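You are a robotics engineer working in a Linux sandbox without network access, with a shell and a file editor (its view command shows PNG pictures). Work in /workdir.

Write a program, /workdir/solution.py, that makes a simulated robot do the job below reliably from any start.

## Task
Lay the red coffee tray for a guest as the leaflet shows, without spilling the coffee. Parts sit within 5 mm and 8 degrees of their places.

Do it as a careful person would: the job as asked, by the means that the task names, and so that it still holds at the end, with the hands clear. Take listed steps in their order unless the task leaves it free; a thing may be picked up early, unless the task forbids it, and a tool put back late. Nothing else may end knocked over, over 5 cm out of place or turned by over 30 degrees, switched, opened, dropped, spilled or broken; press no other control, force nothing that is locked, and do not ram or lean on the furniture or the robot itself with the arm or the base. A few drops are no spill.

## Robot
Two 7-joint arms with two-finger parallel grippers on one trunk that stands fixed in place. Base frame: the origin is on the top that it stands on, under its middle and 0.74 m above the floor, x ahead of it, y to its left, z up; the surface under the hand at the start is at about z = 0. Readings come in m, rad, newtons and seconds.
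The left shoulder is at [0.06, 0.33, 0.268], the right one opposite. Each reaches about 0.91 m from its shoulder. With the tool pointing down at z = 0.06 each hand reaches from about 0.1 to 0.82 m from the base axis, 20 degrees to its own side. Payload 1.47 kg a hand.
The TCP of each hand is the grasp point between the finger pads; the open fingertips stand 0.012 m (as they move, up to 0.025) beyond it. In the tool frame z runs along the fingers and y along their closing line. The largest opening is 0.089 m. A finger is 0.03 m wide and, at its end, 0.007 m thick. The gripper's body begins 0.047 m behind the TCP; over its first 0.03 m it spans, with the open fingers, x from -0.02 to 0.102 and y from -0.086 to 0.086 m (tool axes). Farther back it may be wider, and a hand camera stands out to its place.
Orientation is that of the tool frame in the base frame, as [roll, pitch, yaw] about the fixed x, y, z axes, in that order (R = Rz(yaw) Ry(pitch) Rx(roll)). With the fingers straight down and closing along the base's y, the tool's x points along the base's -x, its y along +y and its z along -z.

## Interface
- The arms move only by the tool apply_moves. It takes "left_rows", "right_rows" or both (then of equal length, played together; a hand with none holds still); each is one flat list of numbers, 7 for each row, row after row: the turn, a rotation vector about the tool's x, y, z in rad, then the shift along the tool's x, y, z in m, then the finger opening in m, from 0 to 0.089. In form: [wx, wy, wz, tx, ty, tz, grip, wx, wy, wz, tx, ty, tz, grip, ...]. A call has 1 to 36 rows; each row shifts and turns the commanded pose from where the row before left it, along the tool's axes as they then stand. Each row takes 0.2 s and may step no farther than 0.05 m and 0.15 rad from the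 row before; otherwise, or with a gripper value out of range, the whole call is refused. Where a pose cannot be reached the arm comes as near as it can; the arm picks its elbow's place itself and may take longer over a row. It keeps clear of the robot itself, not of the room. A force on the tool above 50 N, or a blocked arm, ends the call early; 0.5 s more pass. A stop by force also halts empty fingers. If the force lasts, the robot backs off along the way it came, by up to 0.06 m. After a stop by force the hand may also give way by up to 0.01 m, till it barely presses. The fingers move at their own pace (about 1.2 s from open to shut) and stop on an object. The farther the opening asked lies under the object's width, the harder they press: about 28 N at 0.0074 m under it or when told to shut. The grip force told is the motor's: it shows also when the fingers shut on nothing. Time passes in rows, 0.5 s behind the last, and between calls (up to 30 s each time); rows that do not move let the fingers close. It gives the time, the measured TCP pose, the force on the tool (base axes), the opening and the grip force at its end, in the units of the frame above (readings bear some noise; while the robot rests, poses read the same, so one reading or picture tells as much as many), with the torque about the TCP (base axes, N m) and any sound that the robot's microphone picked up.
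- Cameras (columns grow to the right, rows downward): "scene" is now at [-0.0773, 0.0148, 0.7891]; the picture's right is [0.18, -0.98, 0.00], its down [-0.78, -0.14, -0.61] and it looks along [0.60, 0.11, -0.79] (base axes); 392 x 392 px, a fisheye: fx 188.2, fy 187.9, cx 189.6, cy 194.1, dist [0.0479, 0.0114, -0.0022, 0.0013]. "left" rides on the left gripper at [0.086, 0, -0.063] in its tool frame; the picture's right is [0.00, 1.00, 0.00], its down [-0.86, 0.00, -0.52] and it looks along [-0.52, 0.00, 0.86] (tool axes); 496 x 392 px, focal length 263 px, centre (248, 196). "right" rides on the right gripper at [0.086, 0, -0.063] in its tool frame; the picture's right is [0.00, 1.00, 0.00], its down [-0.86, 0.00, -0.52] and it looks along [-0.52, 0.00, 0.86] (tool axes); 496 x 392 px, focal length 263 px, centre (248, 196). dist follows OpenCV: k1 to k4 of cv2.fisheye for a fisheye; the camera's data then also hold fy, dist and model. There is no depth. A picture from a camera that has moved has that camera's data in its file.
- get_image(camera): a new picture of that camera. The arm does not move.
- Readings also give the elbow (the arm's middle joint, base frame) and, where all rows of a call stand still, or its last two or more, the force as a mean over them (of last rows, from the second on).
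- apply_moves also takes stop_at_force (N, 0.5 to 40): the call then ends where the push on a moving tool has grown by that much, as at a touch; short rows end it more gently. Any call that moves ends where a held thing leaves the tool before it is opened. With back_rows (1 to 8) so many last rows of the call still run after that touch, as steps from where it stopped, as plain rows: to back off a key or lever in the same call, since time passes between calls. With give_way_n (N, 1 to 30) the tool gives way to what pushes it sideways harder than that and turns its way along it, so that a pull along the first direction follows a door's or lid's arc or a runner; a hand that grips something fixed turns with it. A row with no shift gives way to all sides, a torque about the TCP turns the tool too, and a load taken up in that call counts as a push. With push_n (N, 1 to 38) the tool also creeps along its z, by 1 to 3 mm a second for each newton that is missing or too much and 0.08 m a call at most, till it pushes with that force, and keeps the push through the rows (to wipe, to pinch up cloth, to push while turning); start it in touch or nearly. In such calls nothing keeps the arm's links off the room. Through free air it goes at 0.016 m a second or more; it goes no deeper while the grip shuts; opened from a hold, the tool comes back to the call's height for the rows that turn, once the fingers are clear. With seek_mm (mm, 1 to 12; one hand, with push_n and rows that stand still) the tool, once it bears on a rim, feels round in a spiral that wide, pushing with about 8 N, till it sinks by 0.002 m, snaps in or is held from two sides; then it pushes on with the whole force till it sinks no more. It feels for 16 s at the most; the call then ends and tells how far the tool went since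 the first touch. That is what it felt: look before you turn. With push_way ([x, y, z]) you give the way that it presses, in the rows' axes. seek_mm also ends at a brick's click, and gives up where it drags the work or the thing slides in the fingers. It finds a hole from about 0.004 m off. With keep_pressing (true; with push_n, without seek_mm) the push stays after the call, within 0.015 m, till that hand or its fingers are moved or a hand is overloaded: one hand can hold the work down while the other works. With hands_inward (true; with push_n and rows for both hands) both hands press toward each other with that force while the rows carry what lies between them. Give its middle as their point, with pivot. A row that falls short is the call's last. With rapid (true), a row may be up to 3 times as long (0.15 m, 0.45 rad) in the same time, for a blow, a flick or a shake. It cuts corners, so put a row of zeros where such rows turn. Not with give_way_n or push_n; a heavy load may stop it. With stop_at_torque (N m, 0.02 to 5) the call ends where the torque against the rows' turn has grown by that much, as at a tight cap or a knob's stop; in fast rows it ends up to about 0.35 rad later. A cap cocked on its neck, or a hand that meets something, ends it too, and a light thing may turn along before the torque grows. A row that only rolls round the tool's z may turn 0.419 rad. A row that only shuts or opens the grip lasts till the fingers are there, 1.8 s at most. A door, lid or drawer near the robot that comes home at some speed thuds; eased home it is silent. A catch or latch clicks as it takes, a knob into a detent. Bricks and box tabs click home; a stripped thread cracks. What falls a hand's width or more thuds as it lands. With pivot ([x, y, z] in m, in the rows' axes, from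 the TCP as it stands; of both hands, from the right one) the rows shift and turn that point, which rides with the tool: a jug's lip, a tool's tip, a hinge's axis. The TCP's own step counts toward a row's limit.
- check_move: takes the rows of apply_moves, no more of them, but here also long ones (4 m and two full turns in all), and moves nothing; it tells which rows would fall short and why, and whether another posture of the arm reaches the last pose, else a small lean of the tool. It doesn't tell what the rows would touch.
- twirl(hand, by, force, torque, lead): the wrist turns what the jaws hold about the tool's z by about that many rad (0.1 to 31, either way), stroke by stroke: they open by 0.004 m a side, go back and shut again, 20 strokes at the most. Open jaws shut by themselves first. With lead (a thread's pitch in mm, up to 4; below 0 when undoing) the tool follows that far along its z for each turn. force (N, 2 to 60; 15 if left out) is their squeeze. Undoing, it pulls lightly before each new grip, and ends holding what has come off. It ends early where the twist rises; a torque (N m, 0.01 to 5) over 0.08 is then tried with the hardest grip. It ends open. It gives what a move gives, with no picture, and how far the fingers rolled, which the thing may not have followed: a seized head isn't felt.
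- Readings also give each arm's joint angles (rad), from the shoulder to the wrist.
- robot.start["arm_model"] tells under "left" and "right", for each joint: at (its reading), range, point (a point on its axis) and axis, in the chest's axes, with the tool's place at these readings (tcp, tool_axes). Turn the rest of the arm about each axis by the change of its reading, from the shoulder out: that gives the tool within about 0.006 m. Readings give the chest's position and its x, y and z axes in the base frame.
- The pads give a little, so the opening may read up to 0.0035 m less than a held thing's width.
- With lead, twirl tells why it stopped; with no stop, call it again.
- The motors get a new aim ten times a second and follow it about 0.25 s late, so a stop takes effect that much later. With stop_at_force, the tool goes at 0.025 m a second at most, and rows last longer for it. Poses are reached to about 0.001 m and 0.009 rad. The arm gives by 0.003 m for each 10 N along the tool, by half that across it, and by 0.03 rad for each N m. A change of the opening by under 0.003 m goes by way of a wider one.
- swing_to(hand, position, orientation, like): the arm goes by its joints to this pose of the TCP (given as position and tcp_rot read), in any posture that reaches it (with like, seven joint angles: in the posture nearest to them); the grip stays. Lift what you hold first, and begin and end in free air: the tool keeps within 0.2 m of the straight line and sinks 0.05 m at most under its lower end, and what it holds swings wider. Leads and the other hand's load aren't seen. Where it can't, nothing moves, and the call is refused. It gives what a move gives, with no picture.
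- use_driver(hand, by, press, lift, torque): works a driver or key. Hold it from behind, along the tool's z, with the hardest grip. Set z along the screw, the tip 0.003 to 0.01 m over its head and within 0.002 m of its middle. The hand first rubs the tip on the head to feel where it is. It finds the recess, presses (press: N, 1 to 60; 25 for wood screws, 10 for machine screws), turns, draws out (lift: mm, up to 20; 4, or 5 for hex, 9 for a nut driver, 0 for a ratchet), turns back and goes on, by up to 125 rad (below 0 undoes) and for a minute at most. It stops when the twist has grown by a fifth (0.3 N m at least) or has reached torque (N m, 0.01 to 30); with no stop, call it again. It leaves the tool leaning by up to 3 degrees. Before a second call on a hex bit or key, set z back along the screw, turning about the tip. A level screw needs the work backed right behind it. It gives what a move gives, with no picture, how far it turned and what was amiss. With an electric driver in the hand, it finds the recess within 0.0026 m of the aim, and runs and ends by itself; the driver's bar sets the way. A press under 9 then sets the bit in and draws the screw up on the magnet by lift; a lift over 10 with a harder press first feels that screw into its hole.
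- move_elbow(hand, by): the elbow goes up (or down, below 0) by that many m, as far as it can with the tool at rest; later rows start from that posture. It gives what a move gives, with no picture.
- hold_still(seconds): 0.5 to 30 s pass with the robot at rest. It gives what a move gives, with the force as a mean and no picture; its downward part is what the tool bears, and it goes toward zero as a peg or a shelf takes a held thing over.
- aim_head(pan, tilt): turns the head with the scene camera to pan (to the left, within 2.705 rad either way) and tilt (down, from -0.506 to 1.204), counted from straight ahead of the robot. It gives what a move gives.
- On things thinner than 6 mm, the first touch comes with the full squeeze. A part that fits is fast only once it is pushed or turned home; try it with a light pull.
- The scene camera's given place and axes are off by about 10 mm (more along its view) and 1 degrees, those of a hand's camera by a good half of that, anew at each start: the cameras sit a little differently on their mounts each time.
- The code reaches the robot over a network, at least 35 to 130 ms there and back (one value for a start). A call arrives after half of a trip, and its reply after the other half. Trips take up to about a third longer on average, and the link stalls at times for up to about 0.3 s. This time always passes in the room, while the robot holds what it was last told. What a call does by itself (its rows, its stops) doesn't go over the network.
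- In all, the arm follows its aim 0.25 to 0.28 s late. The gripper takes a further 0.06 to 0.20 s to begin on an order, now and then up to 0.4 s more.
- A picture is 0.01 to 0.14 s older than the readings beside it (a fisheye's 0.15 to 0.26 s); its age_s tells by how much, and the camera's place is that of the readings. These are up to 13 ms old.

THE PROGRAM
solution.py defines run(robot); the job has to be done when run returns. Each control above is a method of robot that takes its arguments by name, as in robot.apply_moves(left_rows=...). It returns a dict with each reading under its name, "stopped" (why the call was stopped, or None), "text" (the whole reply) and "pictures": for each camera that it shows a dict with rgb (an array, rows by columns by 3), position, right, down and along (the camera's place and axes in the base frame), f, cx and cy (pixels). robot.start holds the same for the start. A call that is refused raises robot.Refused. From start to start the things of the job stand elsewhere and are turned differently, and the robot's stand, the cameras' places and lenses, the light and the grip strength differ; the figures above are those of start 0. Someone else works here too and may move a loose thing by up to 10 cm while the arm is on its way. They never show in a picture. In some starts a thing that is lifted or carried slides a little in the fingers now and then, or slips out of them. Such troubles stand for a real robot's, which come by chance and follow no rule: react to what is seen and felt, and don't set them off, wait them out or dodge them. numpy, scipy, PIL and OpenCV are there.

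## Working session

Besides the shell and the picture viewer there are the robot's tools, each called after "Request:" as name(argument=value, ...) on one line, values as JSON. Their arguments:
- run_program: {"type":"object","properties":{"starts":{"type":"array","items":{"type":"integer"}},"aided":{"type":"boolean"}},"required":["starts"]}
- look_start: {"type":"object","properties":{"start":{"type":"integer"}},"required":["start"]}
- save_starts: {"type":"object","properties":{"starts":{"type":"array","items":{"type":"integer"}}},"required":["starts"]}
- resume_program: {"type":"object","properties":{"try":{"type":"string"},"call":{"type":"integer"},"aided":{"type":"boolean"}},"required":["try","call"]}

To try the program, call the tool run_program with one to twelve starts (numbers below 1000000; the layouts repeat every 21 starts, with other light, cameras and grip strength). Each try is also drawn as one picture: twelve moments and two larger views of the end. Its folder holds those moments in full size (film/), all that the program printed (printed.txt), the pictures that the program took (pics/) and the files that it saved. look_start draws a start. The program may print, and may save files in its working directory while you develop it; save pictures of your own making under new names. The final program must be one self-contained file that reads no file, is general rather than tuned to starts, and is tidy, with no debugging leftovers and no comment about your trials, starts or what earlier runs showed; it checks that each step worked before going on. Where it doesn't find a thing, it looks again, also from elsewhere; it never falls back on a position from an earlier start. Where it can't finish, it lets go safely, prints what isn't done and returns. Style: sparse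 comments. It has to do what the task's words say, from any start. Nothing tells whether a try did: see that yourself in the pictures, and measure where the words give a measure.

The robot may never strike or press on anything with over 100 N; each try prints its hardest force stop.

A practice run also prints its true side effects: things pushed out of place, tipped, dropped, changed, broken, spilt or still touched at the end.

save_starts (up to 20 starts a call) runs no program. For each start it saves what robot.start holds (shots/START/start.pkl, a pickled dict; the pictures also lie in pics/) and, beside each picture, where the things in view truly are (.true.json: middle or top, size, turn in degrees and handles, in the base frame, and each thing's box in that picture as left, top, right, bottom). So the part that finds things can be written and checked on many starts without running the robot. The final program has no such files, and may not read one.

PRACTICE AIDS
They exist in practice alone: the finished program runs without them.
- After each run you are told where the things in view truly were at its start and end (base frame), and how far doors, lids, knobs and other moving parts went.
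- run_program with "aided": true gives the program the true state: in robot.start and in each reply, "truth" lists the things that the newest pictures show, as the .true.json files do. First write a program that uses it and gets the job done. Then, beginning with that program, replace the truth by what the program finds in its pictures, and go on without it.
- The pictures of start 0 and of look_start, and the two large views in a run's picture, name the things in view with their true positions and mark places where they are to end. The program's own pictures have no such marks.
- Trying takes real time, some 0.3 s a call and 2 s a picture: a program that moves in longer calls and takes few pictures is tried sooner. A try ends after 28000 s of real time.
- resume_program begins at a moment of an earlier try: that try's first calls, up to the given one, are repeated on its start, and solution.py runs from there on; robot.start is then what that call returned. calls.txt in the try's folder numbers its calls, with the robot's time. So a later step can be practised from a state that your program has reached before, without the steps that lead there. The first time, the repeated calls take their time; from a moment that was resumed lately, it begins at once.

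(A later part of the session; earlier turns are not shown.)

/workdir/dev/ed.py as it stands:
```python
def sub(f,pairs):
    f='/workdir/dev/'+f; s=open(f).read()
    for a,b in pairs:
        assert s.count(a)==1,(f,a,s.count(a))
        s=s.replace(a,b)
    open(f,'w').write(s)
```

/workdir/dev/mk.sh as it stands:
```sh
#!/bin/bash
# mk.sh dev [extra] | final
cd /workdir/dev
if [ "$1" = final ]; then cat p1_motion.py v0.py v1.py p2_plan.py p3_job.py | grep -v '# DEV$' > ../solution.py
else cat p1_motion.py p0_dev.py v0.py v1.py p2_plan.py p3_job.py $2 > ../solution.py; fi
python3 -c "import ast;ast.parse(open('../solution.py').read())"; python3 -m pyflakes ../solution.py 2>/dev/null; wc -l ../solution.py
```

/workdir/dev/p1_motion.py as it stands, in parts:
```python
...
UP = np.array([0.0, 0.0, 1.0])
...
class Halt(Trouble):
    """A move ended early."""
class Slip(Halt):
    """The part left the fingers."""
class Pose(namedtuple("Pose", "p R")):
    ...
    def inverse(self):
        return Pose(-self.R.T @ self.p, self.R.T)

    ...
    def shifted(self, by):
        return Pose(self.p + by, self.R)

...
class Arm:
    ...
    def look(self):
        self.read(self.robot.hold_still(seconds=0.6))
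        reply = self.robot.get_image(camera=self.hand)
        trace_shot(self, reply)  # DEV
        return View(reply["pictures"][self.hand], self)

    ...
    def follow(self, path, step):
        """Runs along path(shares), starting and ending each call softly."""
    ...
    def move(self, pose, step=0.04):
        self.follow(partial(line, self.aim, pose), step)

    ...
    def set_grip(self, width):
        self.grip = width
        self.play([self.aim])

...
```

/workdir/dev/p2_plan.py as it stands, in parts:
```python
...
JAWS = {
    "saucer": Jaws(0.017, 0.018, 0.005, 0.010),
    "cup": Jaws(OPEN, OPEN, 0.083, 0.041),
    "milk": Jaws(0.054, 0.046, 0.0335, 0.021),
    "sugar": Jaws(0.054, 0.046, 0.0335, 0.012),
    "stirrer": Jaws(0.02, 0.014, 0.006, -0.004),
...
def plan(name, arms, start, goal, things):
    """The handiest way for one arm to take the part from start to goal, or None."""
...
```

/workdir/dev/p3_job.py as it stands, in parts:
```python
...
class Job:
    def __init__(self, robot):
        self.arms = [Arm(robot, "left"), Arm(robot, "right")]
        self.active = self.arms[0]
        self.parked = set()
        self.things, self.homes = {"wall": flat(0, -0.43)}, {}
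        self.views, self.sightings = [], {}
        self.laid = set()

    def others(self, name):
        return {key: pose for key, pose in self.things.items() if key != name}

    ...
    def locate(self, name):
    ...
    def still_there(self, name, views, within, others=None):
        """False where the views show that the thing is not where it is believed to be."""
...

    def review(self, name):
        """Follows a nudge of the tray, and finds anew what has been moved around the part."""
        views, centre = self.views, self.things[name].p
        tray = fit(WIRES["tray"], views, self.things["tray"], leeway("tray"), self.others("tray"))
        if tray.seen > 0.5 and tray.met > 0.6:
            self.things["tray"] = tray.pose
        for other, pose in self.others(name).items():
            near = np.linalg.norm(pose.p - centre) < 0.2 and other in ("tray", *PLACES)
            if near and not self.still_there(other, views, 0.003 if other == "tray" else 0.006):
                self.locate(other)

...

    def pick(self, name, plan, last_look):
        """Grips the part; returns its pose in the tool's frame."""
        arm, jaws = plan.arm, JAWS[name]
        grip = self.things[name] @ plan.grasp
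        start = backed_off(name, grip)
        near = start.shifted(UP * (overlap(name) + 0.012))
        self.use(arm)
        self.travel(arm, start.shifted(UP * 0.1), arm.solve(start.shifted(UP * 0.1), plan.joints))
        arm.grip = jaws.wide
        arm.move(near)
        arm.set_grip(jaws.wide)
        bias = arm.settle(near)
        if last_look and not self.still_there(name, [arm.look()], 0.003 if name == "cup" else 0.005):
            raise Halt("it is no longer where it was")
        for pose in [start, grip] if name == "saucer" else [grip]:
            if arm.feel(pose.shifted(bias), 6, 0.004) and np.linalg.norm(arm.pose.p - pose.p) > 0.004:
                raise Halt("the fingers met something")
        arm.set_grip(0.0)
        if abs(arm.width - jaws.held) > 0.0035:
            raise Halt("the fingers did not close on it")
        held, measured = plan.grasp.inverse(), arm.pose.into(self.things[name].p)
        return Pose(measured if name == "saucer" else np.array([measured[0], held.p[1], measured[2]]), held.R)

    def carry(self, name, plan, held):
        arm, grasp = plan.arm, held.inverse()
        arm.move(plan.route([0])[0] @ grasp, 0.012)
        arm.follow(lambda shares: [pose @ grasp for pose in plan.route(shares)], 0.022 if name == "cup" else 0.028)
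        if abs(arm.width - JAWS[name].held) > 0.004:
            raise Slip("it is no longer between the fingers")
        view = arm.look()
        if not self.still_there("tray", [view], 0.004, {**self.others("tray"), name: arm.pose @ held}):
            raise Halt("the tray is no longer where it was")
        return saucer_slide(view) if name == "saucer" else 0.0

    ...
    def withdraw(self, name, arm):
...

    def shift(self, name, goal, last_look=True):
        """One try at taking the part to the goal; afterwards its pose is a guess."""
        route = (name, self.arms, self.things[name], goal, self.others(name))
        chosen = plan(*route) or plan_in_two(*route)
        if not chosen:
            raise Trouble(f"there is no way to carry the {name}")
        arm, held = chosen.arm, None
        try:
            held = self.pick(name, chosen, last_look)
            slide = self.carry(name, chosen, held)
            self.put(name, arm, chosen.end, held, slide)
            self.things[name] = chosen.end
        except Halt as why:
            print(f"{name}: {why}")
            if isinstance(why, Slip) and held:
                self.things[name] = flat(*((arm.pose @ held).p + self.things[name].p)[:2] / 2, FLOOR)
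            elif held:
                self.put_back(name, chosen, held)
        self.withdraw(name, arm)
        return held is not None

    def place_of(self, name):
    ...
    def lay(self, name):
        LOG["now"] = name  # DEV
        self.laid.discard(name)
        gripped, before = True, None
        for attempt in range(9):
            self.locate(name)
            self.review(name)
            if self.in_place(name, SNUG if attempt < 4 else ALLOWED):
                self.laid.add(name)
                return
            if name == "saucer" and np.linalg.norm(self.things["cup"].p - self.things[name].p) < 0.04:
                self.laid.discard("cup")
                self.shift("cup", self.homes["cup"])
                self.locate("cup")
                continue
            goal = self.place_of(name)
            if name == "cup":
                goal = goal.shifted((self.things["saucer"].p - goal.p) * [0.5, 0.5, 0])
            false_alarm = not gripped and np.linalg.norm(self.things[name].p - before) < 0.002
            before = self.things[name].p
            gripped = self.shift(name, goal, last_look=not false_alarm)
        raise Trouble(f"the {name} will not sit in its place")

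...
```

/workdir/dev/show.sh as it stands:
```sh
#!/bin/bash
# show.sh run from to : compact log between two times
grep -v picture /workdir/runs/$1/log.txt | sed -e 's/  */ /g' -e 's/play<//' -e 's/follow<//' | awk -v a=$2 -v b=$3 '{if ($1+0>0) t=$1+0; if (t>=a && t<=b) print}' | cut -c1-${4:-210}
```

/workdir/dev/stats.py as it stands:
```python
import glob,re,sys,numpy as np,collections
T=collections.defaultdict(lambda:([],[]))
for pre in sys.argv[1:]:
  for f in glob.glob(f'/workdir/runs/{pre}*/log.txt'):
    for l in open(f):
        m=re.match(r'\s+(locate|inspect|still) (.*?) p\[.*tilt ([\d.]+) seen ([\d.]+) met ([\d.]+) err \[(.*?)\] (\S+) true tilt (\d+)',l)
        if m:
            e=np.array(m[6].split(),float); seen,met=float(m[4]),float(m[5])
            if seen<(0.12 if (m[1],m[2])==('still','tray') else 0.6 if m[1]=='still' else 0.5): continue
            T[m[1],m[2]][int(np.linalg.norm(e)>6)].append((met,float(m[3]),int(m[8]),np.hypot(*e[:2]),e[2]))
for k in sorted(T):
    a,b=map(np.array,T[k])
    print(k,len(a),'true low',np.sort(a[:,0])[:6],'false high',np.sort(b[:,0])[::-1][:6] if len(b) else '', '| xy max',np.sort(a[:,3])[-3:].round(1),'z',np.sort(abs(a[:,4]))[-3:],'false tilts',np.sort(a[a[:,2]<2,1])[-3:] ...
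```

Request:
run_program(starts=[44,45,51,52,53,54], aided=true)

```text
start 44: the program ran to its end; ended at 374 s after 257 calls; force stops 0; side effects: none; picture: runs/022_start44/film.png
truly, at the start (base frame, m): coffee tray middle [0.532, 0.069, 0.013], turned -84.0 degrees; guest saucer middle [0.51, -0.155, 0.015], turned 95.0 degrees; guest cup middle [0.399, -0.241, 0.039], turned 111.0 degrees; little milk pot middle [0.393, 0.378, 0.029], turned -88.0 degrees; little sugar pot middle [0.29, 0.113, 0.017], turned 177.0 degrees; birch stirrer middle [0.513, 0.362, 0.02], turned 110.0 degrees; china tray middle [0.474, -0.221, 0.006], turned 111.0 degrees; sugar tray middle [0.461, 0.344, 0.013], turned 110.0 degrees; coffee service leaflet middle [0.157, 0.007, 0.133], turned 90.0 degrees
truly, at the end (base frame, m): coffee tray middle [0.532, 0.069, 0.013], turned -84.0 degrees; guest saucer middle [0.547, 0.098, 0.015], turned 140.0 degrees; guest cup middle [0.54, 0.088, 0.044], turned -125.0 degrees; little milk pot middle [0.595, 0.007, 0.029], turned -85.0 degrees; little sugar pot middle [0.527, 0.001, 0.022], turned 109.0 degrees; birch stirrer middle [0.466, 0.062, 0.02], turned -84.0 degrees; sugar tray middle [0.461, 0.344, 0.013], turned 110.0 degrees; china tray middle [0.474, -0.221, 0.006], turned 111.0 degrees
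The tray is laid.

start 45: the program ran to its end; ended at 432 s after 311 calls; force stops 0; side effects: none; picture: runs/022_start45/film.png
truly, at the start (base frame, m): coffee tray middle [0.497, -0.072, 0.013], turned 92.0 degrees; guest saucer middle [0.532, -0.379, 0.016], turned -167.0 degrees; guest cup middle [0.357, -0.394, 0.039], turned -44.0 degrees; little milk pot middle [0.52, 0.296, 0.029], turned -95.0 degrees; little sugar pot middle [0.333, 0.14, 0.017], turned 75.0 degrees; birch stirrer middle [0.575, 0.255, 0.02], turned 82.0 degrees; coffee service leaflet middle [0.169, -0.033, 0.133], turned 91.0 degrees; china tray middle [0.445, -0.327, 0.006], turned 91.0 degrees; sugar tray middle [0.521, 0.263, 0.013], turned 82.0 degrees
truly, at the end (base frame, m): coffee tray middle [0.497, -0.072, 0.013], turned 92.0 degrees; guest saucer middle [0.479, -0.101, 0.015], turned 174.0 degrees; guest cup middle [0.485, -0.091, 0.044], turned 52.0 degrees; little milk pot middle [0.437, -0.006, 0.029], turned 93.0 degrees; little sugar pot middle [0.505, -0.003, 0.022], turned 47.0 degrees; birch stirrer middle [0.562, -0.07, 0.02], turned 92.0 degrees; china tray middle [0.445, -0.327, 0.006], turned 91.0 degrees; sugar tray middle [0.521, 0.263, 0.013], turned 82.0 degrees; mooncake middle [0.398, 0.778, 0.017], turned -90.0 degrees
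cup: stopped in row 15 (right hand): the held thing left the tool; the commanded pose is now the measured one
The tray is laid.

start 51: the program ran to its end; ended at 492 s after 347 calls; force stops 0; side effects: none; picture: runs/022_start51/film.png
truly, at the start (base frame, m): coffee tray middle [0.474, -0.09, 0.013], turned 94.0 degrees; guest saucer middle [0.514, -0.413, 0.016], turned -32.0 degrees; guest cup middle [0.331, -0.376, 0.039], turned -161.0 degrees; little milk pot middle [0.604, 0.058, 0.024], turned 120.0 degrees; little sugar pot middle [0.591, 0.202, 0.017], turned -130.0 degrees; birch stirrer middle [0.484, 0.208, 0.02], turned 96.0 degrees; sugar tray middle [0.429, 0.202, 0.013], turned 96.0 degrees; china tray middle [0.449, -0.358, 0.006], turned 87.0 degrees; coffee service leaflet middle [0.191, 0.02, 0.133], turned 86.0 degrees
truly, at the end (base frame, m): coffee tray middle [0.474, -0.09, 0.013], turned 94.0 degrees; guest saucer middle [0.458, -0.118, 0.015], turned 1.0 degrees; guest cup middle [0.466, -0.11, 0.045], turned 56.0 degrees; little milk pot middle [0.414, -0.027, 0.029], turned 94.0 degrees; little sugar pot middle [0.481, -0.021, 0.022], turned -176.0 degrees; birch stirrer middle [0.54, -0.086, 0.02], turned 94.0 degrees; china tray middle [0.449, -0.358, 0.006], turned 87.0 degrees; sugar tray middle [0.429, 0.202, 0.013], turned 96.0 degrees; mooncake middle [0.398, 0.778, 0.017], turned -90.0 degrees
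milk: it is no longer where it was
stirrer: the tray is no longer where it was
The tray is laid.

start 52: the program ran to its end; ended at 400 s after 252 calls; force stops 0; side effects: none; picture: runs/022_start52/film.png
truly, at the start (base frame, m): coffee tray middle [0.45, -0.134, 0.013], turned 3.0 degrees; guest saucer middle [0.536, -0.377, 0.015], turned 113.0 degrees; guest cup middle [0.358, -0.367, 0.039], turned 67.0 degrees; little milk pot middle [0.591, 0.082, 0.024], turned 164.0 degrees; little sugar pot middle [0.371, 0.196, 0.022], turned 119.0 degrees; birch stirrer middle [0.497, 0.16, 0.02], turned 84.0 degrees; china tray middle [0.453, -0.403, 0.006], turned 89.0 degrees; sugar tray middle [0.442, 0.165, 0.013], turned 84.0 degrees; coffee service leaflet middle [0.202, -0.039, 0.133], turned 88.0 degrees
truly, at the end (base frame, m): coffee tray middle [0.45, -0.134, 0.013], turned 3.0 degrees; guest saucer middle [0.423, -0.117, 0.015], turned 165.0 degrees; guest cup middle [0.432, -0.125, 0.045], turned -36.0 degrees; little milk pot middle [0.513, -0.075, 0.029], turned 3.0 degrees; little sugar pot middle [0.518, -0.141, 0.022], turned 83.0 degrees; birch stirrer middle [0.454, -0.201, 0.02], turned 3.0 degrees; china tray middle [0.453, -0.403, 0.006], turned 89.0 degrees; mooncake middle [0.398, 0.728, 0.017], turned -90.0 degrees; sugar tray middle [0.442, 0.165, 0.013], turned 84.0 degrees; mooncake middle [0.314, 0.728, 0.017], turned -67.0 degrees
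The tray is laid.

start 53: the program ran to its end; ended at 372 s after 259 calls; force stops 0; side effects: none; picture: runs/022_start53/film.png
truly, at the start (base frame, m): coffee tray middle [0.525, -0.036, 0.013], turned 89.0 degrees; guest saucer middle [0.557, -0.322, 0.015], turned 136.0 degrees; guest cup middle [0.378, -0.309, 0.039], turned 91.0 degrees; little milk pot middle [0.608, 0.218, 0.024], turned -27.0 degrees; little sugar pot middle [0.545, 0.168, 0.017], turned -160.0 degrees; birch stirrer middle [0.505, 0.35, 0.02], turned 81.0 degrees; china tray middle [0.484, -0.282, 0.006], turned 81.0 degrees; coffee service leaflet middle [0.177, -0.006, 0.133], turned 85.0 degrees; sugar tray middle [0.451, 0.358, 0.013], turned 81.0 degrees
truly, at the end (base frame, m): coffee tray middle [0.525, -0.036, 0.013], turned 89.0 degrees; guest saucer middle [0.507, -0.065, 0.015], turned 165.0 degrees; guest cup middle [0.514, -0.055, 0.044], turned 49.0 degrees; little milk pot middle [0.47, 0.034, 0.029], turned 88.0 degrees; little sugar pot middle [0.537, 0.032, 0.022], turned 169.0 degrees; birch stirrer middle [0.591, -0.038, 0.02], turned 89.0 degrees; sugar tray middle [0.451, 0.358, 0.013], turned 81.0 degrees; china tray middle [0.484, -0.282, 0.006], turned 81.0 degrees
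The tray is laid.

start 54: the program ran to its end; ended at 371 s after 257 calls; force stops 0; side effects: none; picture: runs/022_start54/film.png
truly, at the start (base frame, m): coffee tray middle [0.445, -0.016, 0.013], turned 165.0 degrees; guest saucer middle [0.526, -0.293, 0.015], turned 76.0 degrees; guest cup middle [0.392, -0.251, 0.039], turned 76.0 degrees; little milk pot middle [0.504, 0.418, 0.029], turned -57.0 degrees; little sugar pot middle [0.571, 0.185, 0.017], turned 20.0 degrees; birch stirrer middle [0.541, 0.341, 0.02], turned 67.0 degrees; china tray middle [0.466, -0.278, 0.006], turned 76.0 degrees; coffee service leaflet middle [0.18, 0.063, 0.133], turned 90.0 degrees; sugar tray middle [0.49, 0.362, 0.013], turned 67.0 degrees
truly, at the end (base frame, m): coffee tray middle [0.445, -0.016, 0.013], turned 165.0 degrees; guest saucer middle [0.469, -0.04, 0.015], turned 108.0 degrees; guest cup middle [0.46, -0.03, 0.045], turned 126.0 degrees; little milk pot middle [0.364, -0.052, 0.029], turned 166.0 degrees; little sugar pot middle [0.382, 0.014, 0.022], turned -14.0 degrees; birch stirrer middle [0.463, 0.048, 0.02], turned -15.0 degrees; sugar tray middle [0.49, 0.362, 0.013], turned 67.0 degrees; china tray middle [0.466, -0.278, 0.006], turned 76.0 degrees
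The tray is laid.
```

```bash
cd /workdir && python3 dev/sumr.py 022 | grep -v again | cut -c1-250; python3 dev/stats.py 022 | cut -c1-220
```

```text
== 022_start44 | The tray is laid.
   plans: saucer:r0.98 cup:r1.02 milk:l0.82 sugar:r1.03 stirrer:l0.87
   true:  saucer 0.7/z-0/-0/t0 cup 0.5/z0/-1/t0 milk 0.3/z0/-1/t0 sugar 0.9/z-0/-0/t0 stirrer 0.4/z0/0/t0
   . tight travel right -0.122 [ 0.5 -0.15 0.3 ]
   .  hang tilt 13.0 met 0.74 true 13
== 022_start45 | cup: stopped in row 15 (right hand): the held thing left the tool; the commanded pose is now the measured one / The tray is laid.
   plans: saucer:r0.64 cup:r1.0 cup:r1.12 milk:l1.07 milk:l1.18 sugar:r1.09 stirrer:l0.9
   true:  saucer 1.1/z-0/0/t0 cup 2.7/z0/0/t0 milk 1.7/z0/1/t0 sugar 1.7/z-0/-0/t0 stirrer 1.0/z0/0/t0
   . tight travel right -0.174 [ 0.5 -0.15 0.3 ]
   .  hang tilt 13.2 met 0.77 true 13
   !  165.4 r play<follow<carry p[ 0.4288 -0.208 0.0979] e[ -50.6 -106.7 1.6] F[ 0.1 0.3 -0.5] w0.002 g1.2 ([0.403, -0.278, 0.039], -10.0, 0) stopped in row 15 (right hand): the held thing left the tool; the commanded pose is now the measured one
   ?  off milk [ 0.4 -0.2 -0. ] [6.3 0. ]
== 022_start51 | milk: it is no longer where it was / stirrer: the tray is no longer where it was / The tray is laid.
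   plans: saucer:r0.98 cup:r0.95 cup:r1.18 milk:l1.14 milk:l1.14 sugar:l1.08 stirrer:l0.83 stirrer:l0.83
   true:  saucer 1.2/z-0/-0/t0 cup 1.6/z1/2/t0 milk 1.1/z0/0/t0 sugar 0.4/z-0/0/t0 stirrer 0.6/z0/0/t0
   . tight travel right -0.131 [ 0.5 -0.15 0.3 ]
   .  hang tilt 13.6 met 0.79 true 13
   ?  off cup [0. 6.8 2.3] [-3.8 3.6]
   ?  still milk p[ 0.6037 0.0585 -0.0007] yaw 119.7 tilt 0.0 seen 1.00 met 0.00 err [ 14.7 -63.5 -0.7] 0.7 true tilt 0
   ?  locate milk p[ 0.6037 0.0585 -0.0007] yaw 19.7 tilt 0.0 seen 1.00 met 0.00 err [ 14.7 -63.5 -0.7] -99.3 true tilt 0
   ?  still tray p[ 0.4737 -0.0854 0. ] yaw 93.9 tilt 0.0 seen 0.20 met 0.38 err [-0.3 4.6 0. ] -0.1 true tilt 0
== 022_start52 | The tray is laid.
   plans: saucer:r0.95 cup:r1.05 milk:l1.06 sugar:r0.64 stirrer:r0.7
   true:  saucer 2.0/z-0/0/t0 cup 0.8/z1/1/t0 milk 2.0/z0/0/t0 sugar 1.5/z-0/0/t0 stirrer 1.2/z0/0/t0
   . tight travel right -0.11 [ 0.5 -0.15 0.3 ]
   .  hang tilt 13.0 met 0.79 true 13
== 022_start53 | The tray is laid.
   plans: saucer:r0.91 cup:r1.07 milk:l1.04 sugar:l1.07 stirrer:l0.83
   true:  saucer 1.4/z0/0/t0 cup 1.0/z0/0/t0 milk 1.1/z0/-1/t0 sugar 1.2/z-0/0/t0 stirrer 0.8/z0/0/t0
   . tight travel right -0.071 [ 0.5 -0.15 0.3 ]
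   .  hang tilt 12.6 met 0.78 true 12
== 022_start54 | The tray is laid.
   plans: saucer:r0.93 cup:r1.1 milk:l1.09 sugar:l1.07 stirrer:l0.95
   true:  saucer 1.7/z-0/-0/t0 cup 0.5/z1/1/t0 milk 1.0/z0/1/t0 sugar 0.9/z-0/-0/t0 stirrer 1.0/z0/0/t0
   . tight travel right -0.122 [ 0.5 -0.15 0.3 ]
   .  hang tilt 13.6 met 0.79 true 13
('inspect', 'cup') 6 true low [0.85 0.92 0.93 0.93 0.95 0.95] false high  | xy max [0.6 0.6 0.6] z [0.5 0.6 0.8] false tilts [0. 0. 0.]
('inspect', 'milk') 6 true low [0.93 0.95 0.95 0.98 0.99 0.99] false high  | xy max [0.6 0.6 0.7] z [0.4 0.8 1.4] false tilts [0. 0. 0.]
('inspect', 'saucer') 6 true low [0.82 0.84 0.86 0.89 0.94 0.96] false high  | xy max [0.4 0.4 0.7] z [0.7 0.8 0.9] false tilts [0. 0. 0.]
('inspect', 'stirrer') 6 true low [0.9  0.91 0.98 0.99 0.99 1.  ] false high  | xy max [0.7 0.8 0.8] z [0.4 1.1 1.5] false tilts [0. 0. 0.]
('inspect', 'sugar') 6 true low [0.9  0.94 0.98 0.98 0.99 0.99] false high  | xy max [0.6 0.8 0.9] z [0.5 0.6 0.7] false tilts [0. 0. 0.]
('locate', 'cup') 14 true low [0.79 0.86 0.87 0.89 0.89 0.9 ] false high  | xy max [0.7 0.8 2.1] z [0.9 0.9 1. ] false tilts [0. 0. 0.]
('locate', 'milk') 14 true low [0.82 0.89 0.93 0.93 0.94 0.94] false high [0.] | xy max [0.6 0.6 0.7] z [0.8 0.9 1. ] false tilts [0. 0. 0.]
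('locate', 'saucer') 12 true low [0.9  0.93 0.93 0.94 0.94 0.94] false high  | xy max [0.6 0.6 0.8] z [0.9 0.9 1.3] false tilts [0. 0. 0.]
('locate', 'stirrer') 13 true low [0.92 0.95 0.95 0.96 0.98 0.98] false high  | xy max [0.6 0.6 0.9] z [0.5 0.6 0.8] false tilts [0. 0. 0.]
('locate', 'sugar') 12 true low [0.87 0.88 0.88 0.9  0.94 0.95] false high  | xy max [0.6 0.6 0.8] z [0.7 0.8 1.2] false tilts [0. 0. 0.]
('locate', 'tray') 6 true low [0.78 0.81 0.85 0.88 0.9  0.92] false high  | xy max [0.4 0.4 0.6] z [0. 0. 0.] false tilts [0. 0. 0.]
('still', 'cup') 33 true low [0.63 0.71 0.74 0.75 0.77 0.82] false high  | xy max [1.6 1.8 1.9] z [1.2 1.4 1.7] false tilts [0. 0. 0.]
('still', 'milk') 20 true low [0.69 0.7  0.75 0.79 0.83 0.85] false high [0.] | xy max [1.1 1.3 1.4] z [0.7 0.8 0.9] false tilts [0. 0. 0.]
('still', 'saucer') 17 true low [0.88 0.89 0.9  0.9  0.9  0.9 ] false high  | xy max [0.9 1.1 1.8] z [0.8 0.8 0.9] false tilts [0. 0. 0.]
('still', 'stirrer') 18 true low [0.89 0.91 0.93 0.95 0.96 0.97] false high  | xy max [0.9 1.2 1.4] z [0.8 0.9 1.5] false tilts [0. 0. 0.]
('still', 'sugar') 18 true low [0.8  0.84 0.85 0.89 0.9  0.91] false high  | xy max [1.  1.  1.2] z [0.8 0.8 0.8] false tilts [0. 0. 0.]
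('still', 'tray') 65 true low [0.38 0.46 0.5  0.51 0.53 0.55] false high  | xy max [1.3 1.6 4.6] z [0. 0. 0.] false tilts [0. 0. 0.]
```

View /workdir/runs/022_start45/film.png

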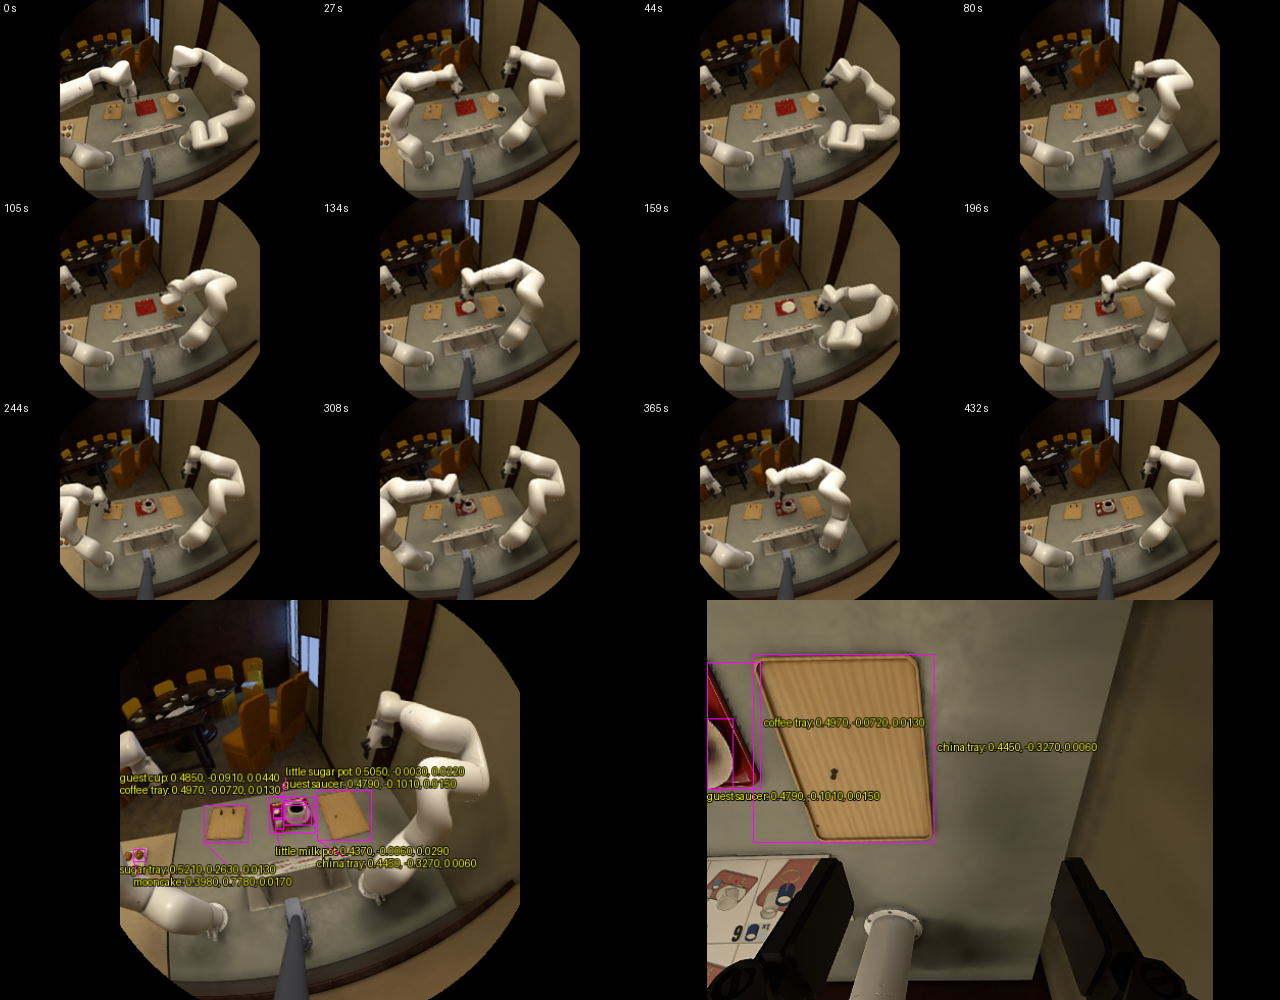

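```bash
cd /workdir && for d in runs/01[6-9]* runs/02*; do p=$(grep -v "tray is laid" $d/printed.txt | cut -c1-110 | tr '\n' '/'); [ -n "$p" ] && echo "$(basename $d): $p"; done; ls runs | wc -l
```

```text
016_start11: cup: stopped in row 5 (right hand): the held thing left the tool; the commanded pose is now the measured one/milk: it is no longer where it was/
016_start13: saucer: stopped in row 12 (right hand): the held thing left the tool; the commanded pose is now the measured o/milk: it is no longer where it was/
016_start7: Stopped: stopped (right hand): the arm was blocked (forearm on something outside); the commanded pose is now t/The right hand is not parked: stopped (right hand): the arm was blocked (forearm on something outside); the co/Not laid: saucer, cup, milk, sugar, stirrer./
017_start0: [ 0.     -0.5749  0.    ] ['tight travel right -0.061 [ 0.5  -0.15  0.3 ]', '    read wall p[ 0.0001 -0.5695  /
017_start1: [ 0.     -0.6997  0.    ] ['tight travel right -0.077 [ 0.5  -0.15  0.3 ]', '    read wall p[ 0.0001 -0.7058  /
017_start10: [ 0.     -0.7355  0.    ] ['tight travel right -0.111 [ 0.5  -0.15  0.3 ]', '    read wall p[ 0.     -0.7347  /
017_start12: [ 0.     -0.5615  0.    ] ['tight travel right -0.072 [ 0.5  -0.15  0.3 ]', '    read wall p[ 0.     -0.5579  /
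017_start13: [ 0.     -0.6652  0.    ] ['tight travel right -0.178 [ 0.5  -0.15  0.3 ]', '    read wall p[ 0.     -0.6619  /
017_start14: [ 0.     -0.7181  0.    ] ['tight travel right -0.163 [ 0.5  -0.15  0.3 ]', '    read wall p[ 0.0001 -0.7118  /
017_start16: [ 0.     -0.6722  0.    ] ['tight travel right -0.133 [ 0.5  -0.15  0.3 ]', '    read wall p[ 0.     -0.6751  /
017_start17: [ 0.     -0.5645  0.    ] ['tight travel right -0.025 [ 0.5  -0.15  0.3 ]', '    read wall p[ 0.0001 -0.569   /
017_start18: [ 0.    -0.552  0.   ] ['tight travel right -0.099 [ 0.5  -0.15  0.3 ]', '    read wall p[ 0.     -0.5516  0. /
017_start19: [ 0.    -0.675  0.   ] ['tight travel right -0.066 [ 0.5  -0.15  0.3 ]', '    read wall p[ 0.     -0.6786  0. /
017_start2: [ 0.     -0.5576  0.    ] ['tight travel right -0.015 [ 0.5  -0.15  0.3 ]', '    read wall p[ 0.     -0.5595  /
017_start7: [ 0.     -0.4598  0.    ] ['    read wall p[ 0.     -0.4577  0.    ] yaw -0.3 tilt 0.0 seen 1.00 met 1.00 ']/
018_start1: saucer: it is no longer where it was/saucer: stopped in row 9 (right hand): the held thing left the tool; the commanded pose is now the measured on/saucer: it is no longer where it was/
018_start11: saucer: stopped in row 9 (right hand): the held thing left the tool; the commanded pose is now the measured on/
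018_start7: saucer: it is no longer where it was/milk: it is no longer where it was/
019_start21: milk: it is no longer where it was/
019_start26: sugar: it is no longer where it was/Stopped: the stirrer is not to be found/Not laid: stirrer./
019_start27: sugar: it is no longer where it was/
019_start28: sugar: it is no longer where it was/
019_start38: milk: it is no longer where it was/
022_start45: cup: stopped in row 15 (right hand): the held thing left the tool; the commanded pose is now the measured one/
022_start51: milk: it is no longer where it was/stirrer: the tray is no longer where it was/
77
```

```bash
cd /workdir && dev/show.sh 022_start45 155 200 200 | head -50
```

```text
 155.5 r look<pick<shift p[ 0.3485 -0.3848 0.1008] e[0. 0. 0.9] q[ 0.77 -0.68 -1.03 2.78 -0.75 0.91 1.15] F[-0.2 0.8 -0.6] w0.0884 g0.0 ([0.357, -0.394, 0.039], -44.0, 0) 
 still cup p[ 0.3486 -0.3854 0.0047] yaw -44.3 tilt 0.0 seen 1.00 met 0.75 err [ 0.6 -0.1 0.2] -0.3 true tilt 0
 158.6 r feel<pick p[ 0.3479 -0.3849 0.0606] e[-0.6 -0.1 0.7] q[ 0.86 -0.53 -1.18 2.81 -0.8 0.71 1.15] F[-0.7 -0.5 0.2] w0.0884 g0.0 ([0.357, -0.394, 0.039], -44.0, 0) 
 160.3 r set_grip<pick p[ 0.3482 -0.3848 0.0609] e[-0.3 0. 1. ] q[ 0.85 -0.53 -1.18 2.81 -0.8 0.71 1.15] F[-1.6 -0.7 3.3] w0.0829 g27.5 ([0.357, -0.394, 0.039], -44.0, 0) 
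 161.9 r move p[ 0.349 -0.3848 0.0969] e[ 0.7 -0.1 0.6] q[ 0.77 -0.66 -1.03 2.78 -0.74 0.88 1.14] F[-0.8 0. -3.1] w0.0829 g27.0 ([0.358, -0.394, 0.075], -44.0, 0) 
 165.4 r carry p[ 0.4288 -0.208 0.0979] e[ -50.6 -106.7 1.6] q[ 1.76 -0.36 -1.45 2.49 -0.53 0.77 0.45] F[ 0.1 0.3 -0.5] w0.002 g1.2 ([0.403, -0.278, 0.039], -10.0, 0) stopped in row 15 (right hand): t
 167.3 r move p[ 0.4282 -0.2094 0.1396] e[-0.6 -1.4 -0.3] q[ 1.59 -0.44 -1.24 2.45 -0.53 0.92 0.47] F[-0.4 -0.4 0.3] w0.0 g21.3 ([0.403, -0.278, 0.039], -10.0, 0) 
 168.7 r move p[ 0.4274 -0.2097 0.1599] e[-1.4 -1.7 -0.1] q[ 1.55 -0.5 -1.17 2.42 -0.55 1. 0.49] F[-0.6 -0.5 -0.6] w0.0672 g0.0 ([0.403, -0.278, 0.039], -10.0, 0) 
 169.5 r set_grip<withdraw p[ 0.4275 -0.2095 0.16 ] e[-1.3 -1.5 0. ] q[ 1.55 -0.5 -1.17 2.42 -0.55 1. 0.49] F[-1.1 1.3 0.9] w0.0882 g0.0 ([0.403, -0.278, 0.039], -10.0, 0) 
 171.9 r swing<travel<look_from p[ 0.385 -0.3055 0.1609] e[-0.3 -0.4 -0.1] q[ 0.58 -0.46 -0.49 2.64 -0.26 0.93 -0.91] F[-0.2 0.5 0.1] w0.0882 g0.2 ([0.403, -0.278, 0.039], -10.0, 0) 
 173.0 r look<look_from<look_at p[ 0.3854 -0.3053 0.1613] e[ 0.1 -0.2 0.3] q[ 0.58 -0.46 -0.49 2.64 -0.26 0.93 -0.91] F[-0.4 0. 0.1] w0.0882 g0.1 ([0.403, -0.278, 0.039], -10.0, 0) 
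 175.2 r swing<travel<look_from p[ 0.3788 -0.2975 0.1611] e[-0.7 -0.1 0.1] q[ 0.55 -0.47 -0.44 2.65 -0.25 0.94 0.2 ] F[ 0.1 -0.5 0.1] w0.0882 g0.1 ([0.403, -0.278, 0.039], -10.0, 0) 
 176.3 r look<look_from<look_at p[ 0.379 -0.2975 0.1613] e[-0.5 -0.1 0.3] q[ 0.55 -0.47 -0.44 2.65 -0.25 0.94 0.2 ] F[-0.1 -0.2 -0.7] w0.0882 g0.0 ([0.403, -0.278, 0.039], -10.0, 0) 
 178.5 r swing<travel<look_from p[ 0.3833 -0.2885 0.1612] e[-0.4 0.2 0.2] q[ 0.56 -0.44 -0.43 2.63 -0.23 0.93 1.31] F[0.1 0.3 0.1] w0.0882 g0.2 ([0.403, -0.278, 0.039], -10.0, 0) 
 179.7 r look<look_from<look_at p[ 0.3833 -0.2885 0.1612] e[-0.4 0.2 0.2] q[ 0.56 -0.44 -0.43 2.63 -0.23 0.93 1.31] F[ 0. -0.1 -0.5] w0.0882 g0.0 ([0.403, -0.278, 0.039], -10.0, 0) 
 locate cup p[ 0.3909 -0.2759 0.005 ] yaw -10.3 tilt 0.0 seen 1.00 met 0.92 err [ 0.2 -0. 0.5] -0.3 true tilt 0
 still saucer p[ 0.4794 -0.102 0.0058] yaw -17.7 tilt 0.0 seen 0.68 met 0.97 err [ 0.4 -1. 0.8] -0.0 true tilt 0
 off cup [-192.6 -37.5 -4. ] [-62.3 0. ]
plan cup right 13 1.12 [1.087 0. 0.04 ] [ 0.6 -0.12 -0.46 2.72 -0.1 0.53 0.42] [0. 0. 0.055]
 182.1 r swing<travel<pick p[ 0.391 -0.2762 0.1605] e[ 0.1 -0.3 0.1] q[ 0.58 -0.4 -0.41 2.61 -0.2 0.91 0.51] F[0.1 0.3 0.6] w0.0882 g0.1 ([0.403, -0.278, 0.039], -10.0, 0) 
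 183.3 r move p[ 0.3906 -0.2756 0.1004] e[-0.3 0.3 0. ] q[ 0.59 -0.25 -0.44 2.69 -0.18 0.69 0.48] F[ 0.5 -0.1 1. ] w0.0882 g0.1 ([0.403, -0.278, 0.039], -10.0, 0) 
 184.1 r set_grip<pick p[ 0.3903 -0.2756 0.1003] e[-0.6 0.3 -0.1] q[ 0.59 -0.26 -0.44 2.69 -0.18 0.69 0.48] F[-1. 0. 0.1] w0.0882 g0.0 ([0.403, -0.278, 0.039], -10.0, 0) 
 184.9 r settle<pick p[ 0.3904 -0.2756 0.1004] e[-0.9 0.5 -0. ] q[ 0.59 -0.26 -0.44 2.69 -0.18 0.69 0.48] F[-0.2 0.5 0.7] w0.0882 g0.0 ([0.403, -0.278, 0.039], -10.0, 0) 
 186.0 r look<pick<shift p[ 0.3904 -0.2756 0.1003] e[-0.9 0.5 -0.1] q[ 0.59 -0.26 -0.44 2.69 -0.18 0.69 0.48] F[ 0.6 0.3 -0.8] w0.0882 g0.0 ([0.403, -0.278, 0.039], -10.0, 0) 
 still cup p[ 0.3911 -0.2763 0.0048] yaw -10.4 tilt 0.0 seen 1.00 met 0.77 err [ 0.4 -0.4 0.3] -0.4 true tilt 0
 189.1 r feel<pick p[ 0.3907 -0.276 0.0609] e[-0.6 0.1 0.5] q[ 0.6 -0.12 -0.46 2.72 -0.11 0.53 0.43] F[-0.4 -0.8 -0.2] w0.0882 g0.1 ([0.403, -0.278, 0.039], -10.0, 0) 
 190.8 r set_grip<pick p[ 0.3909 -0.2759 0.0612] e[-0.4 0.2 0.8] q[ 0.6 -0.12 -0.46 2.72 -0.12 0.53 0.43] F[-1.3 -0.1 2.6] w0.083 g27.1 ([0.403, -0.278, 0.039], -10.0, 0) 
 192.4 r move p[ 0.3903 -0.2759 0.0962] e[-0.7 -0. -0. ] q[ 0.58 -0.24 -0.43 2.7 -0.17 0.67 0.47] F[ 0.1 -0.3 -3.8] w0.083 g26.8 ([0.403, -0.276, 0.07], -9.0, 4) 
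 196.0 r carry p[ 0.4809 -0.1005 0.0962] e[ 1.2 0.5 -0. ] q[ 0.75 0.22 -0.26 2.18 0.09 0.74 -0.47] F[ 0.4 0.2 -2.8] w0.083 g26.7 ([0.486, -0.089, 0.07], 54.0, 4) 
 197.2 r look<carry<shift p[ 0.4808 -0.1007 0.0963] e[1.1 0.3 0.1] q[ 0.75 0.22 -0.26 2.18 0.09 0.74 -0.47] F[ 1.2 -0.2 -3.2] w0.083 g27.1 ([0.486, -0.09, 0.071], 54.0, 4) 
 still tray p[ 0.4974 -0.0725 0. ] yaw 92.0 tilt 0.0 seen 0.48 met 0.88 err [ 0.4 -0.5 0. ] -0.0 true tilt 0
 198.3 r move p[ 0.4807 -0.1008 0.0858] e[1. 0.2 0.6] q[ 0.75 0.24 -0.26 2.19 0.1 0.72 -0.48] F[-0.3 0.7 -2.7] w0.083 g26.7 ([0.486, -0.09, 0.06], 54.0, 4) 
 199.1 r settle<put p[ 0.4792 -0.1012 0.086 ] e[ 0.4 -0. 1.3] q[ 0.75 0.24 -0.26 2.2 0.09 0.72 -0.48] F[-0.3 0.2 -3.4] w0.083 g26.9 ([0.485, -0.09, 0.06], 54.0, 4) 
 199.8 r settle<put p[ 0.4793 -0.1014 0.0853] e[ 0.2 -0.3 1. ] q[ 0.75 0.24 -0.25 2.2 0.1 0.71 -0.48] F[-0.5 -0.2 -3.3] w0.083 g26.4 ([0.485, -0.09, 0.059], 54.0, 4) 
```

```bash
cd /workdir/dev && cp p3_job.py old/p3_job_022.py && cat ed.py && python3 - <<'E'
from ed import sub
sub('p3_job.py', [
('''        self.views, self.sightings = [], {}
''','''        self.views, self.sightings, self.doubted = [], {}, {}
'''),
('''    def review(self, name):
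''','''    def confirm(self, name, view, within, others=None):
        """Halts where the view shows the thing gone from its place, unless that doubt has just proved wrong."""
        place, doubted = self.things[name].p, self.doubted.pop(name, np.inf)
        if np.linalg.norm(place - doubted) > 0.002 and not self.still_there(name, [view], within, others):
            self.doubted[name] = place
            raise Halt(f"the {name} does not seem to be where it was")

    def review(self, name):
'''),
('def pick(self, name, plan, last_look):','def pick(self, name, plan):'),
('''        if last_look and not self.still_there(name, [arm.look()], 0.003 if name == "cup" else 0.005):
            raise Halt("it is no longer where it was")
''','''        self.confirm(name, arm.look(), 0.003 if name == "cup" else 0.005)
'''),
('''        if not self.still_there("tray", [view], 0.004, {**self.others("tray"), name: arm.pose @ held}):
            raise Halt("the tray is no longer where it was")
''','''        self.confirm("tray", view, 0.004, {**self.others("tray"), name: arm.pose @ held})
'''),
('def shift(self, name, goal, last_look=True):','def shift(self, name, goal):'),
('held = self.pick(name, chosen, last_look)','held = self.pick(name, chosen)'),
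('''        self.withdraw(name, arm)
        return held is not None
''','''        self.withdraw(name, arm)
'''),
('''        gripped, before = True, None
        for attempt in range(9):
            self.locate(name)
            self.review(name)
''','''        for attempt in range(9):
            for each in ("tray", name) if "tray" in self.doubted else (name,):
                self.locate(each)
                self.review(each)
'''),
('''            false_alarm = not gripped and np.linalg.norm(self.things[name].p - before) < 0.002
            before = self.things[name].p
            gripped = self.shift(name, goal, last_look=not false_alarm)
''','''            self.shift(name, goal)
'''),
])
E
cat > x_drop.py <<'E'


# test only: lets go of the pots and the stirrer once, part of the way along the route
_carry, _dropped = Job.carry, set()
def _dropping(self, name, plan, held):
    if name in ("milk", "sugar", "stirrer") and name not in _dropped:
        _dropped.add(name)
        arm, grasp = plan.arm, held.inverse()
        share = np.random.default_rng(int(abs(self.things[name].p[0]) * 1e6)).uniform(0.02, 0.9)
        arm.move(plan.route([0])[0] @ grasp, 0.012)
        arm.follow(lambda shares: [pose @ grasp for pose in plan.route(share * shares)], 0.028)
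        arm.set_grip(JAWS[name].loose + 0.006)
        arm.move(arm.aim.shifted(UP * 0.002))
        print("TEST drop", name, round(share, 2), (arm.pose @ held).p.round(3))
        raise Slip("test")
    return _carry(self, name, plan, held)
Job.carry = _dropping
E
./mk.sh dev x_drop.py; grep -n "picture .*sight" ../runs/022_start44/log.txt; ls ../runs/022_start44/pics | head -12
```

```text
def sub(f,pairs):
    f='/workdir/dev/'+f; s=open(f).read()
    for a,b in pairs:
        assert s.count(a)==1,(f,a,s.count(a))
        s=s.replace(a,b)
    open(f,'w').write(s)
1224 ../solution.py
7:       picture 0 None look_from<sight<get_bearings
18:       picture 3 None look_from<sight<calibrate
000_left.json
000_left.png
000_right.json
000_right.png
000_scene.json
000_scene.png
007_right.json
007_right.png
012_left.json
012_left.png
016_left.json
016_left.png
```

Request:
run_program(starts=[55,56,60,61], aided=true)

```text
start 55: the program ran to its end; ended at 326 s after 220 calls; force stops 0; side effects: none; picture: runs/023_start55/film.png
truly, at the start (base frame, m): coffee tray middle [0.484, -0.061, 0.013], turned -131.0 degrees; guest saucer middle [0.568, -0.361, 0.016], turned -126.0 degrees; guest cup middle [0.387, -0.417, 0.039], turned -96.0 degrees; little milk pot middle [0.441, 0.207, 0.029], turned 161.0 degrees; little sugar pot middle [0.62, 0.181, 0.017], turned 66.0 degrees; birch stirrer middle [0.478, 0.267, 0.02], turned 94.0 degrees; sugar tray middle [0.423, 0.263, 0.013], turned 94.0 degrees; coffee service leaflet middle [0.193, -0.016, 0.133], turned 92.0 degrees; china tray middle [0.469, -0.389, 0.006], turned 76.0 degrees
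truly, at the end (base frame, m): coffee tray middle [0.484, -0.061, 0.013], turned -131.0 degrees; guest saucer middle [0.516, -0.05, 0.015], turned -87.0 degrees; guest cup middle [0.503, -0.054, 0.045], turned -170.0 degrees; little milk pot middle [0.306, 0.099, 0.017], turned -163.0 degrees; little sugar pot middle [0.62, 0.181, 0.017], turned 66.0 degrees; birch stirrer middle [0.478, 0.267, 0.02], turned 94.0 degrees; china tray middle [0.469, -0.389, 0.006], turned 76.0 degrees; sugar tray middle [0.423, 0.263, 0.013], turned 94.0 degrees; mooncake middle [0.398, 0.778, 0.017], turned -90.0 degrees
TEST drop milk 0.36 [0.317 0.062 0.038]
milk: test
Stopped: the milk is not to be found
Not laid: milk, sugar, stirrer.

start 56: the program ran to its end; ended at 311 s after 201 calls; force stops 0; side effects: none; picture: runs/023_start56/film.png
truly, at the start (base frame, m): coffee tray middle [0.407, -0.055, 0.013], turned 179.0 degrees; guest saucer middle [0.565, -0.302, 0.015], turned 49.0 degrees; guest cup middle [0.393, -0.329, 0.039], turned 102.0 degrees; little milk pot middle [0.611, -0.116, 0.024], turned 41.0 degrees; little sugar pot middle [0.556, 0.056, 0.017], turned 110.0 degrees; birch stirrer middle [0.582, 0.205, 0.02], turned 92.0 degrees; sugar tray middle [0.527, 0.203, 0.013], turned 92.0 degrees; china tray middle [0.493, -0.352, 0.006], turned 98.0 degrees; coffee service leaflet middle [0.167, -0.025, 0.133], turned 89.0 degrees
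truly, at the end (base frame, m): coffee tray middle [0.408, -0.056, 0.013], turned 179.0 degrees; guest saucer middle [0.437, -0.076, 0.015], turned -82.0 degrees; guest cup middle [0.429, -0.068, 0.045], turned 138.0 degrees; little milk pot middle [0.363, -0.197, 0.017], turned 177.0 degrees; little sugar pot middle [0.556, 0.056, 0.017], turned 110.0 degrees; china tray middle [0.493, -0.352, 0.006], turned 98.0 degrees; mooncake middle [0.398, 0.728, 0.017], turned -90.0 degrees; sugar tray middle [0.527, 0.203, 0.013], turned 92.0 degrees; mooncake middle [0.314, 0.728, 0.017], turned -67.0 degrees
TEST drop milk 0.89 [ 0.369 -0.151  0.038]
milk: test
Stopped: the milk is not to be found
Not laid: milk, sugar, stirrer.

start 60: the program ran to its end; ended at 487 s after 359 calls; force stops 0; side effects: none; picture: runs/023_start60/film.png
truly, at the start (base frame, m): coffee tray middle [0.45, -0.013, 0.013], turned 166.0 degrees; guest saucer middle [0.583, -0.273, 0.016], turned -71.0 degrees; guest cup middle [0.373, -0.266, 0.039], turned 146.0 degrees; little milk pot middle [0.468, 0.463, 0.024], turned -123.0 degrees; little sugar pot middle [0.605, 0.179, 0.017], turned 2.0 degrees; birch stirrer middle [0.489, 0.237, 0.02], turned 69.0 degrees; china tray middle [0.491, -0.255, 0.006], turned 85.0 degrees; coffee service leaflet middle [0.185, -0.04, 0.133], turned 89.0 degrees; sugar tray middle [0.438, 0.257, 0.013], turned 69.0 degrees
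truly, at the end (base frame, m): coffee tray middle [0.45, -0.013, 0.013], turned 166.0 degrees; guest saucer middle [0.474, -0.038, 0.015], turned -56.0 degrees; guest cup middle [0.468, -0.028, 0.044], turned 127.0 degrees; little milk pot middle [0.372, -0.051, 0.029], turned 165.0 degrees; little sugar pot middle [0.387, 0.014, 0.022], turned -1.0 degrees; birch stirrer middle [0.553, 0.078, 0.001], turned 3.0 degrees; china tray middle [0.491, -0.255, 0.006], turned 85.0 degrees; sugar tray middle [0.438, 0.257, 0.013], turned 69.0 degrees
TEST drop milk 0.45 [0.424 0.231 0.037]
milk: test
TEST drop sugar 0.24 [0.532 0.169 0.049]
sugar: test
TEST drop stirrer 0.73 [0.551 0.092 0.045]
stirrer: test
stirrer: the fingers did not close on it
Stopped: stopped in row 3 (left hand): the held thing left the tool; the commanded pose is now the measured one
Not laid: stirrer.

start 61: the program ran to its end; ended at 476 s after 331 calls; force stops 0; side effects: none; picture: runs/023_start61/film.png
truly, at the start (base frame, m): coffee tray middle [0.43, 0.002, 0.013], turned -93.0 degrees; guest saucer middle [0.529, -0.345, 0.015], turned -159.0 degrees; guest cup middle [0.372, -0.239, 0.039], turned 116.0 degrees; little milk pot middle [0.31, 0.205, 0.024], turned -117.0 degrees; little sugar pot middle [0.549, 0.379, 0.017], turned 110.0 degrees; birch stirrer middle [0.533, 0.254, 0.02], turned 77.0 degrees; china tray middle [0.443, -0.296, 0.006], turned 87.0 degrees; sugar tray middle [0.479, 0.266, 0.013], turned 77.0 degrees; coffee service leaflet middle [0.167, -0.055, 0.133], turned 93.0 degrees
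truly, at the end (base frame, m): coffee tray middle [0.43, 0.002, 0.013], turned -93.0 degrees; guest saucer middle [0.45, 0.03, 0.015], turned -102.0 degrees; guest cup middle [0.441, 0.02, 0.044], turned -133.0 degrees; little milk pot middle [0.481, -0.07, 0.029], turned -94.0 degrees; little sugar pot middle [0.414, -0.066, 0.022], turned 85.0 degrees; birch stirrer middle [0.426, 0.252, 0.006], turned 40.0 degrees; china tray middle [0.443, -0.296, 0.006], turned 87.0 degrees; sugar tray middle [0.48, 0.266, 0.013], turned 77.0 degrees; mooncake middle [0.398, 0.778, 0.017], turned -90.0 degrees
TEST drop milk 0.37 [0.294 0.055 0.045]
milk: test
TEST drop sugar 0.27 [0.438 0.283 0.088]
sugar: test
TEST drop stirrer 0.23 [0.437 0.236 0.053]
stirrer: test
stirrer: the fingers did not close on it
Stopped: stopped in row 3 (left hand): the held thing left the tool; the commanded pose is now the measured one
Not laid: stirrer.
```

```bash
cd /workdir && ls runs/022_start44/pics/*.png | sed -n 5,9p; python3 - <<'E'
import glob
from PIL import Image
f=sorted(glob.glob('runs/022_start44/pics/*.png'))[6]
print(f)
Image.open(f).resize((1240,980),Image.LANCZOS).save('dev/v.png')
E
```

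```text
runs/022_start44/pics/012_left.png
runs/022_start44/pics/016_left.png
runs/022_start44/pics/019_left.png
runs/022_start44/pics/023_left.png
runs/022_start44/pics/027_left.png
runs/022_start44/pics/019_left.png
```

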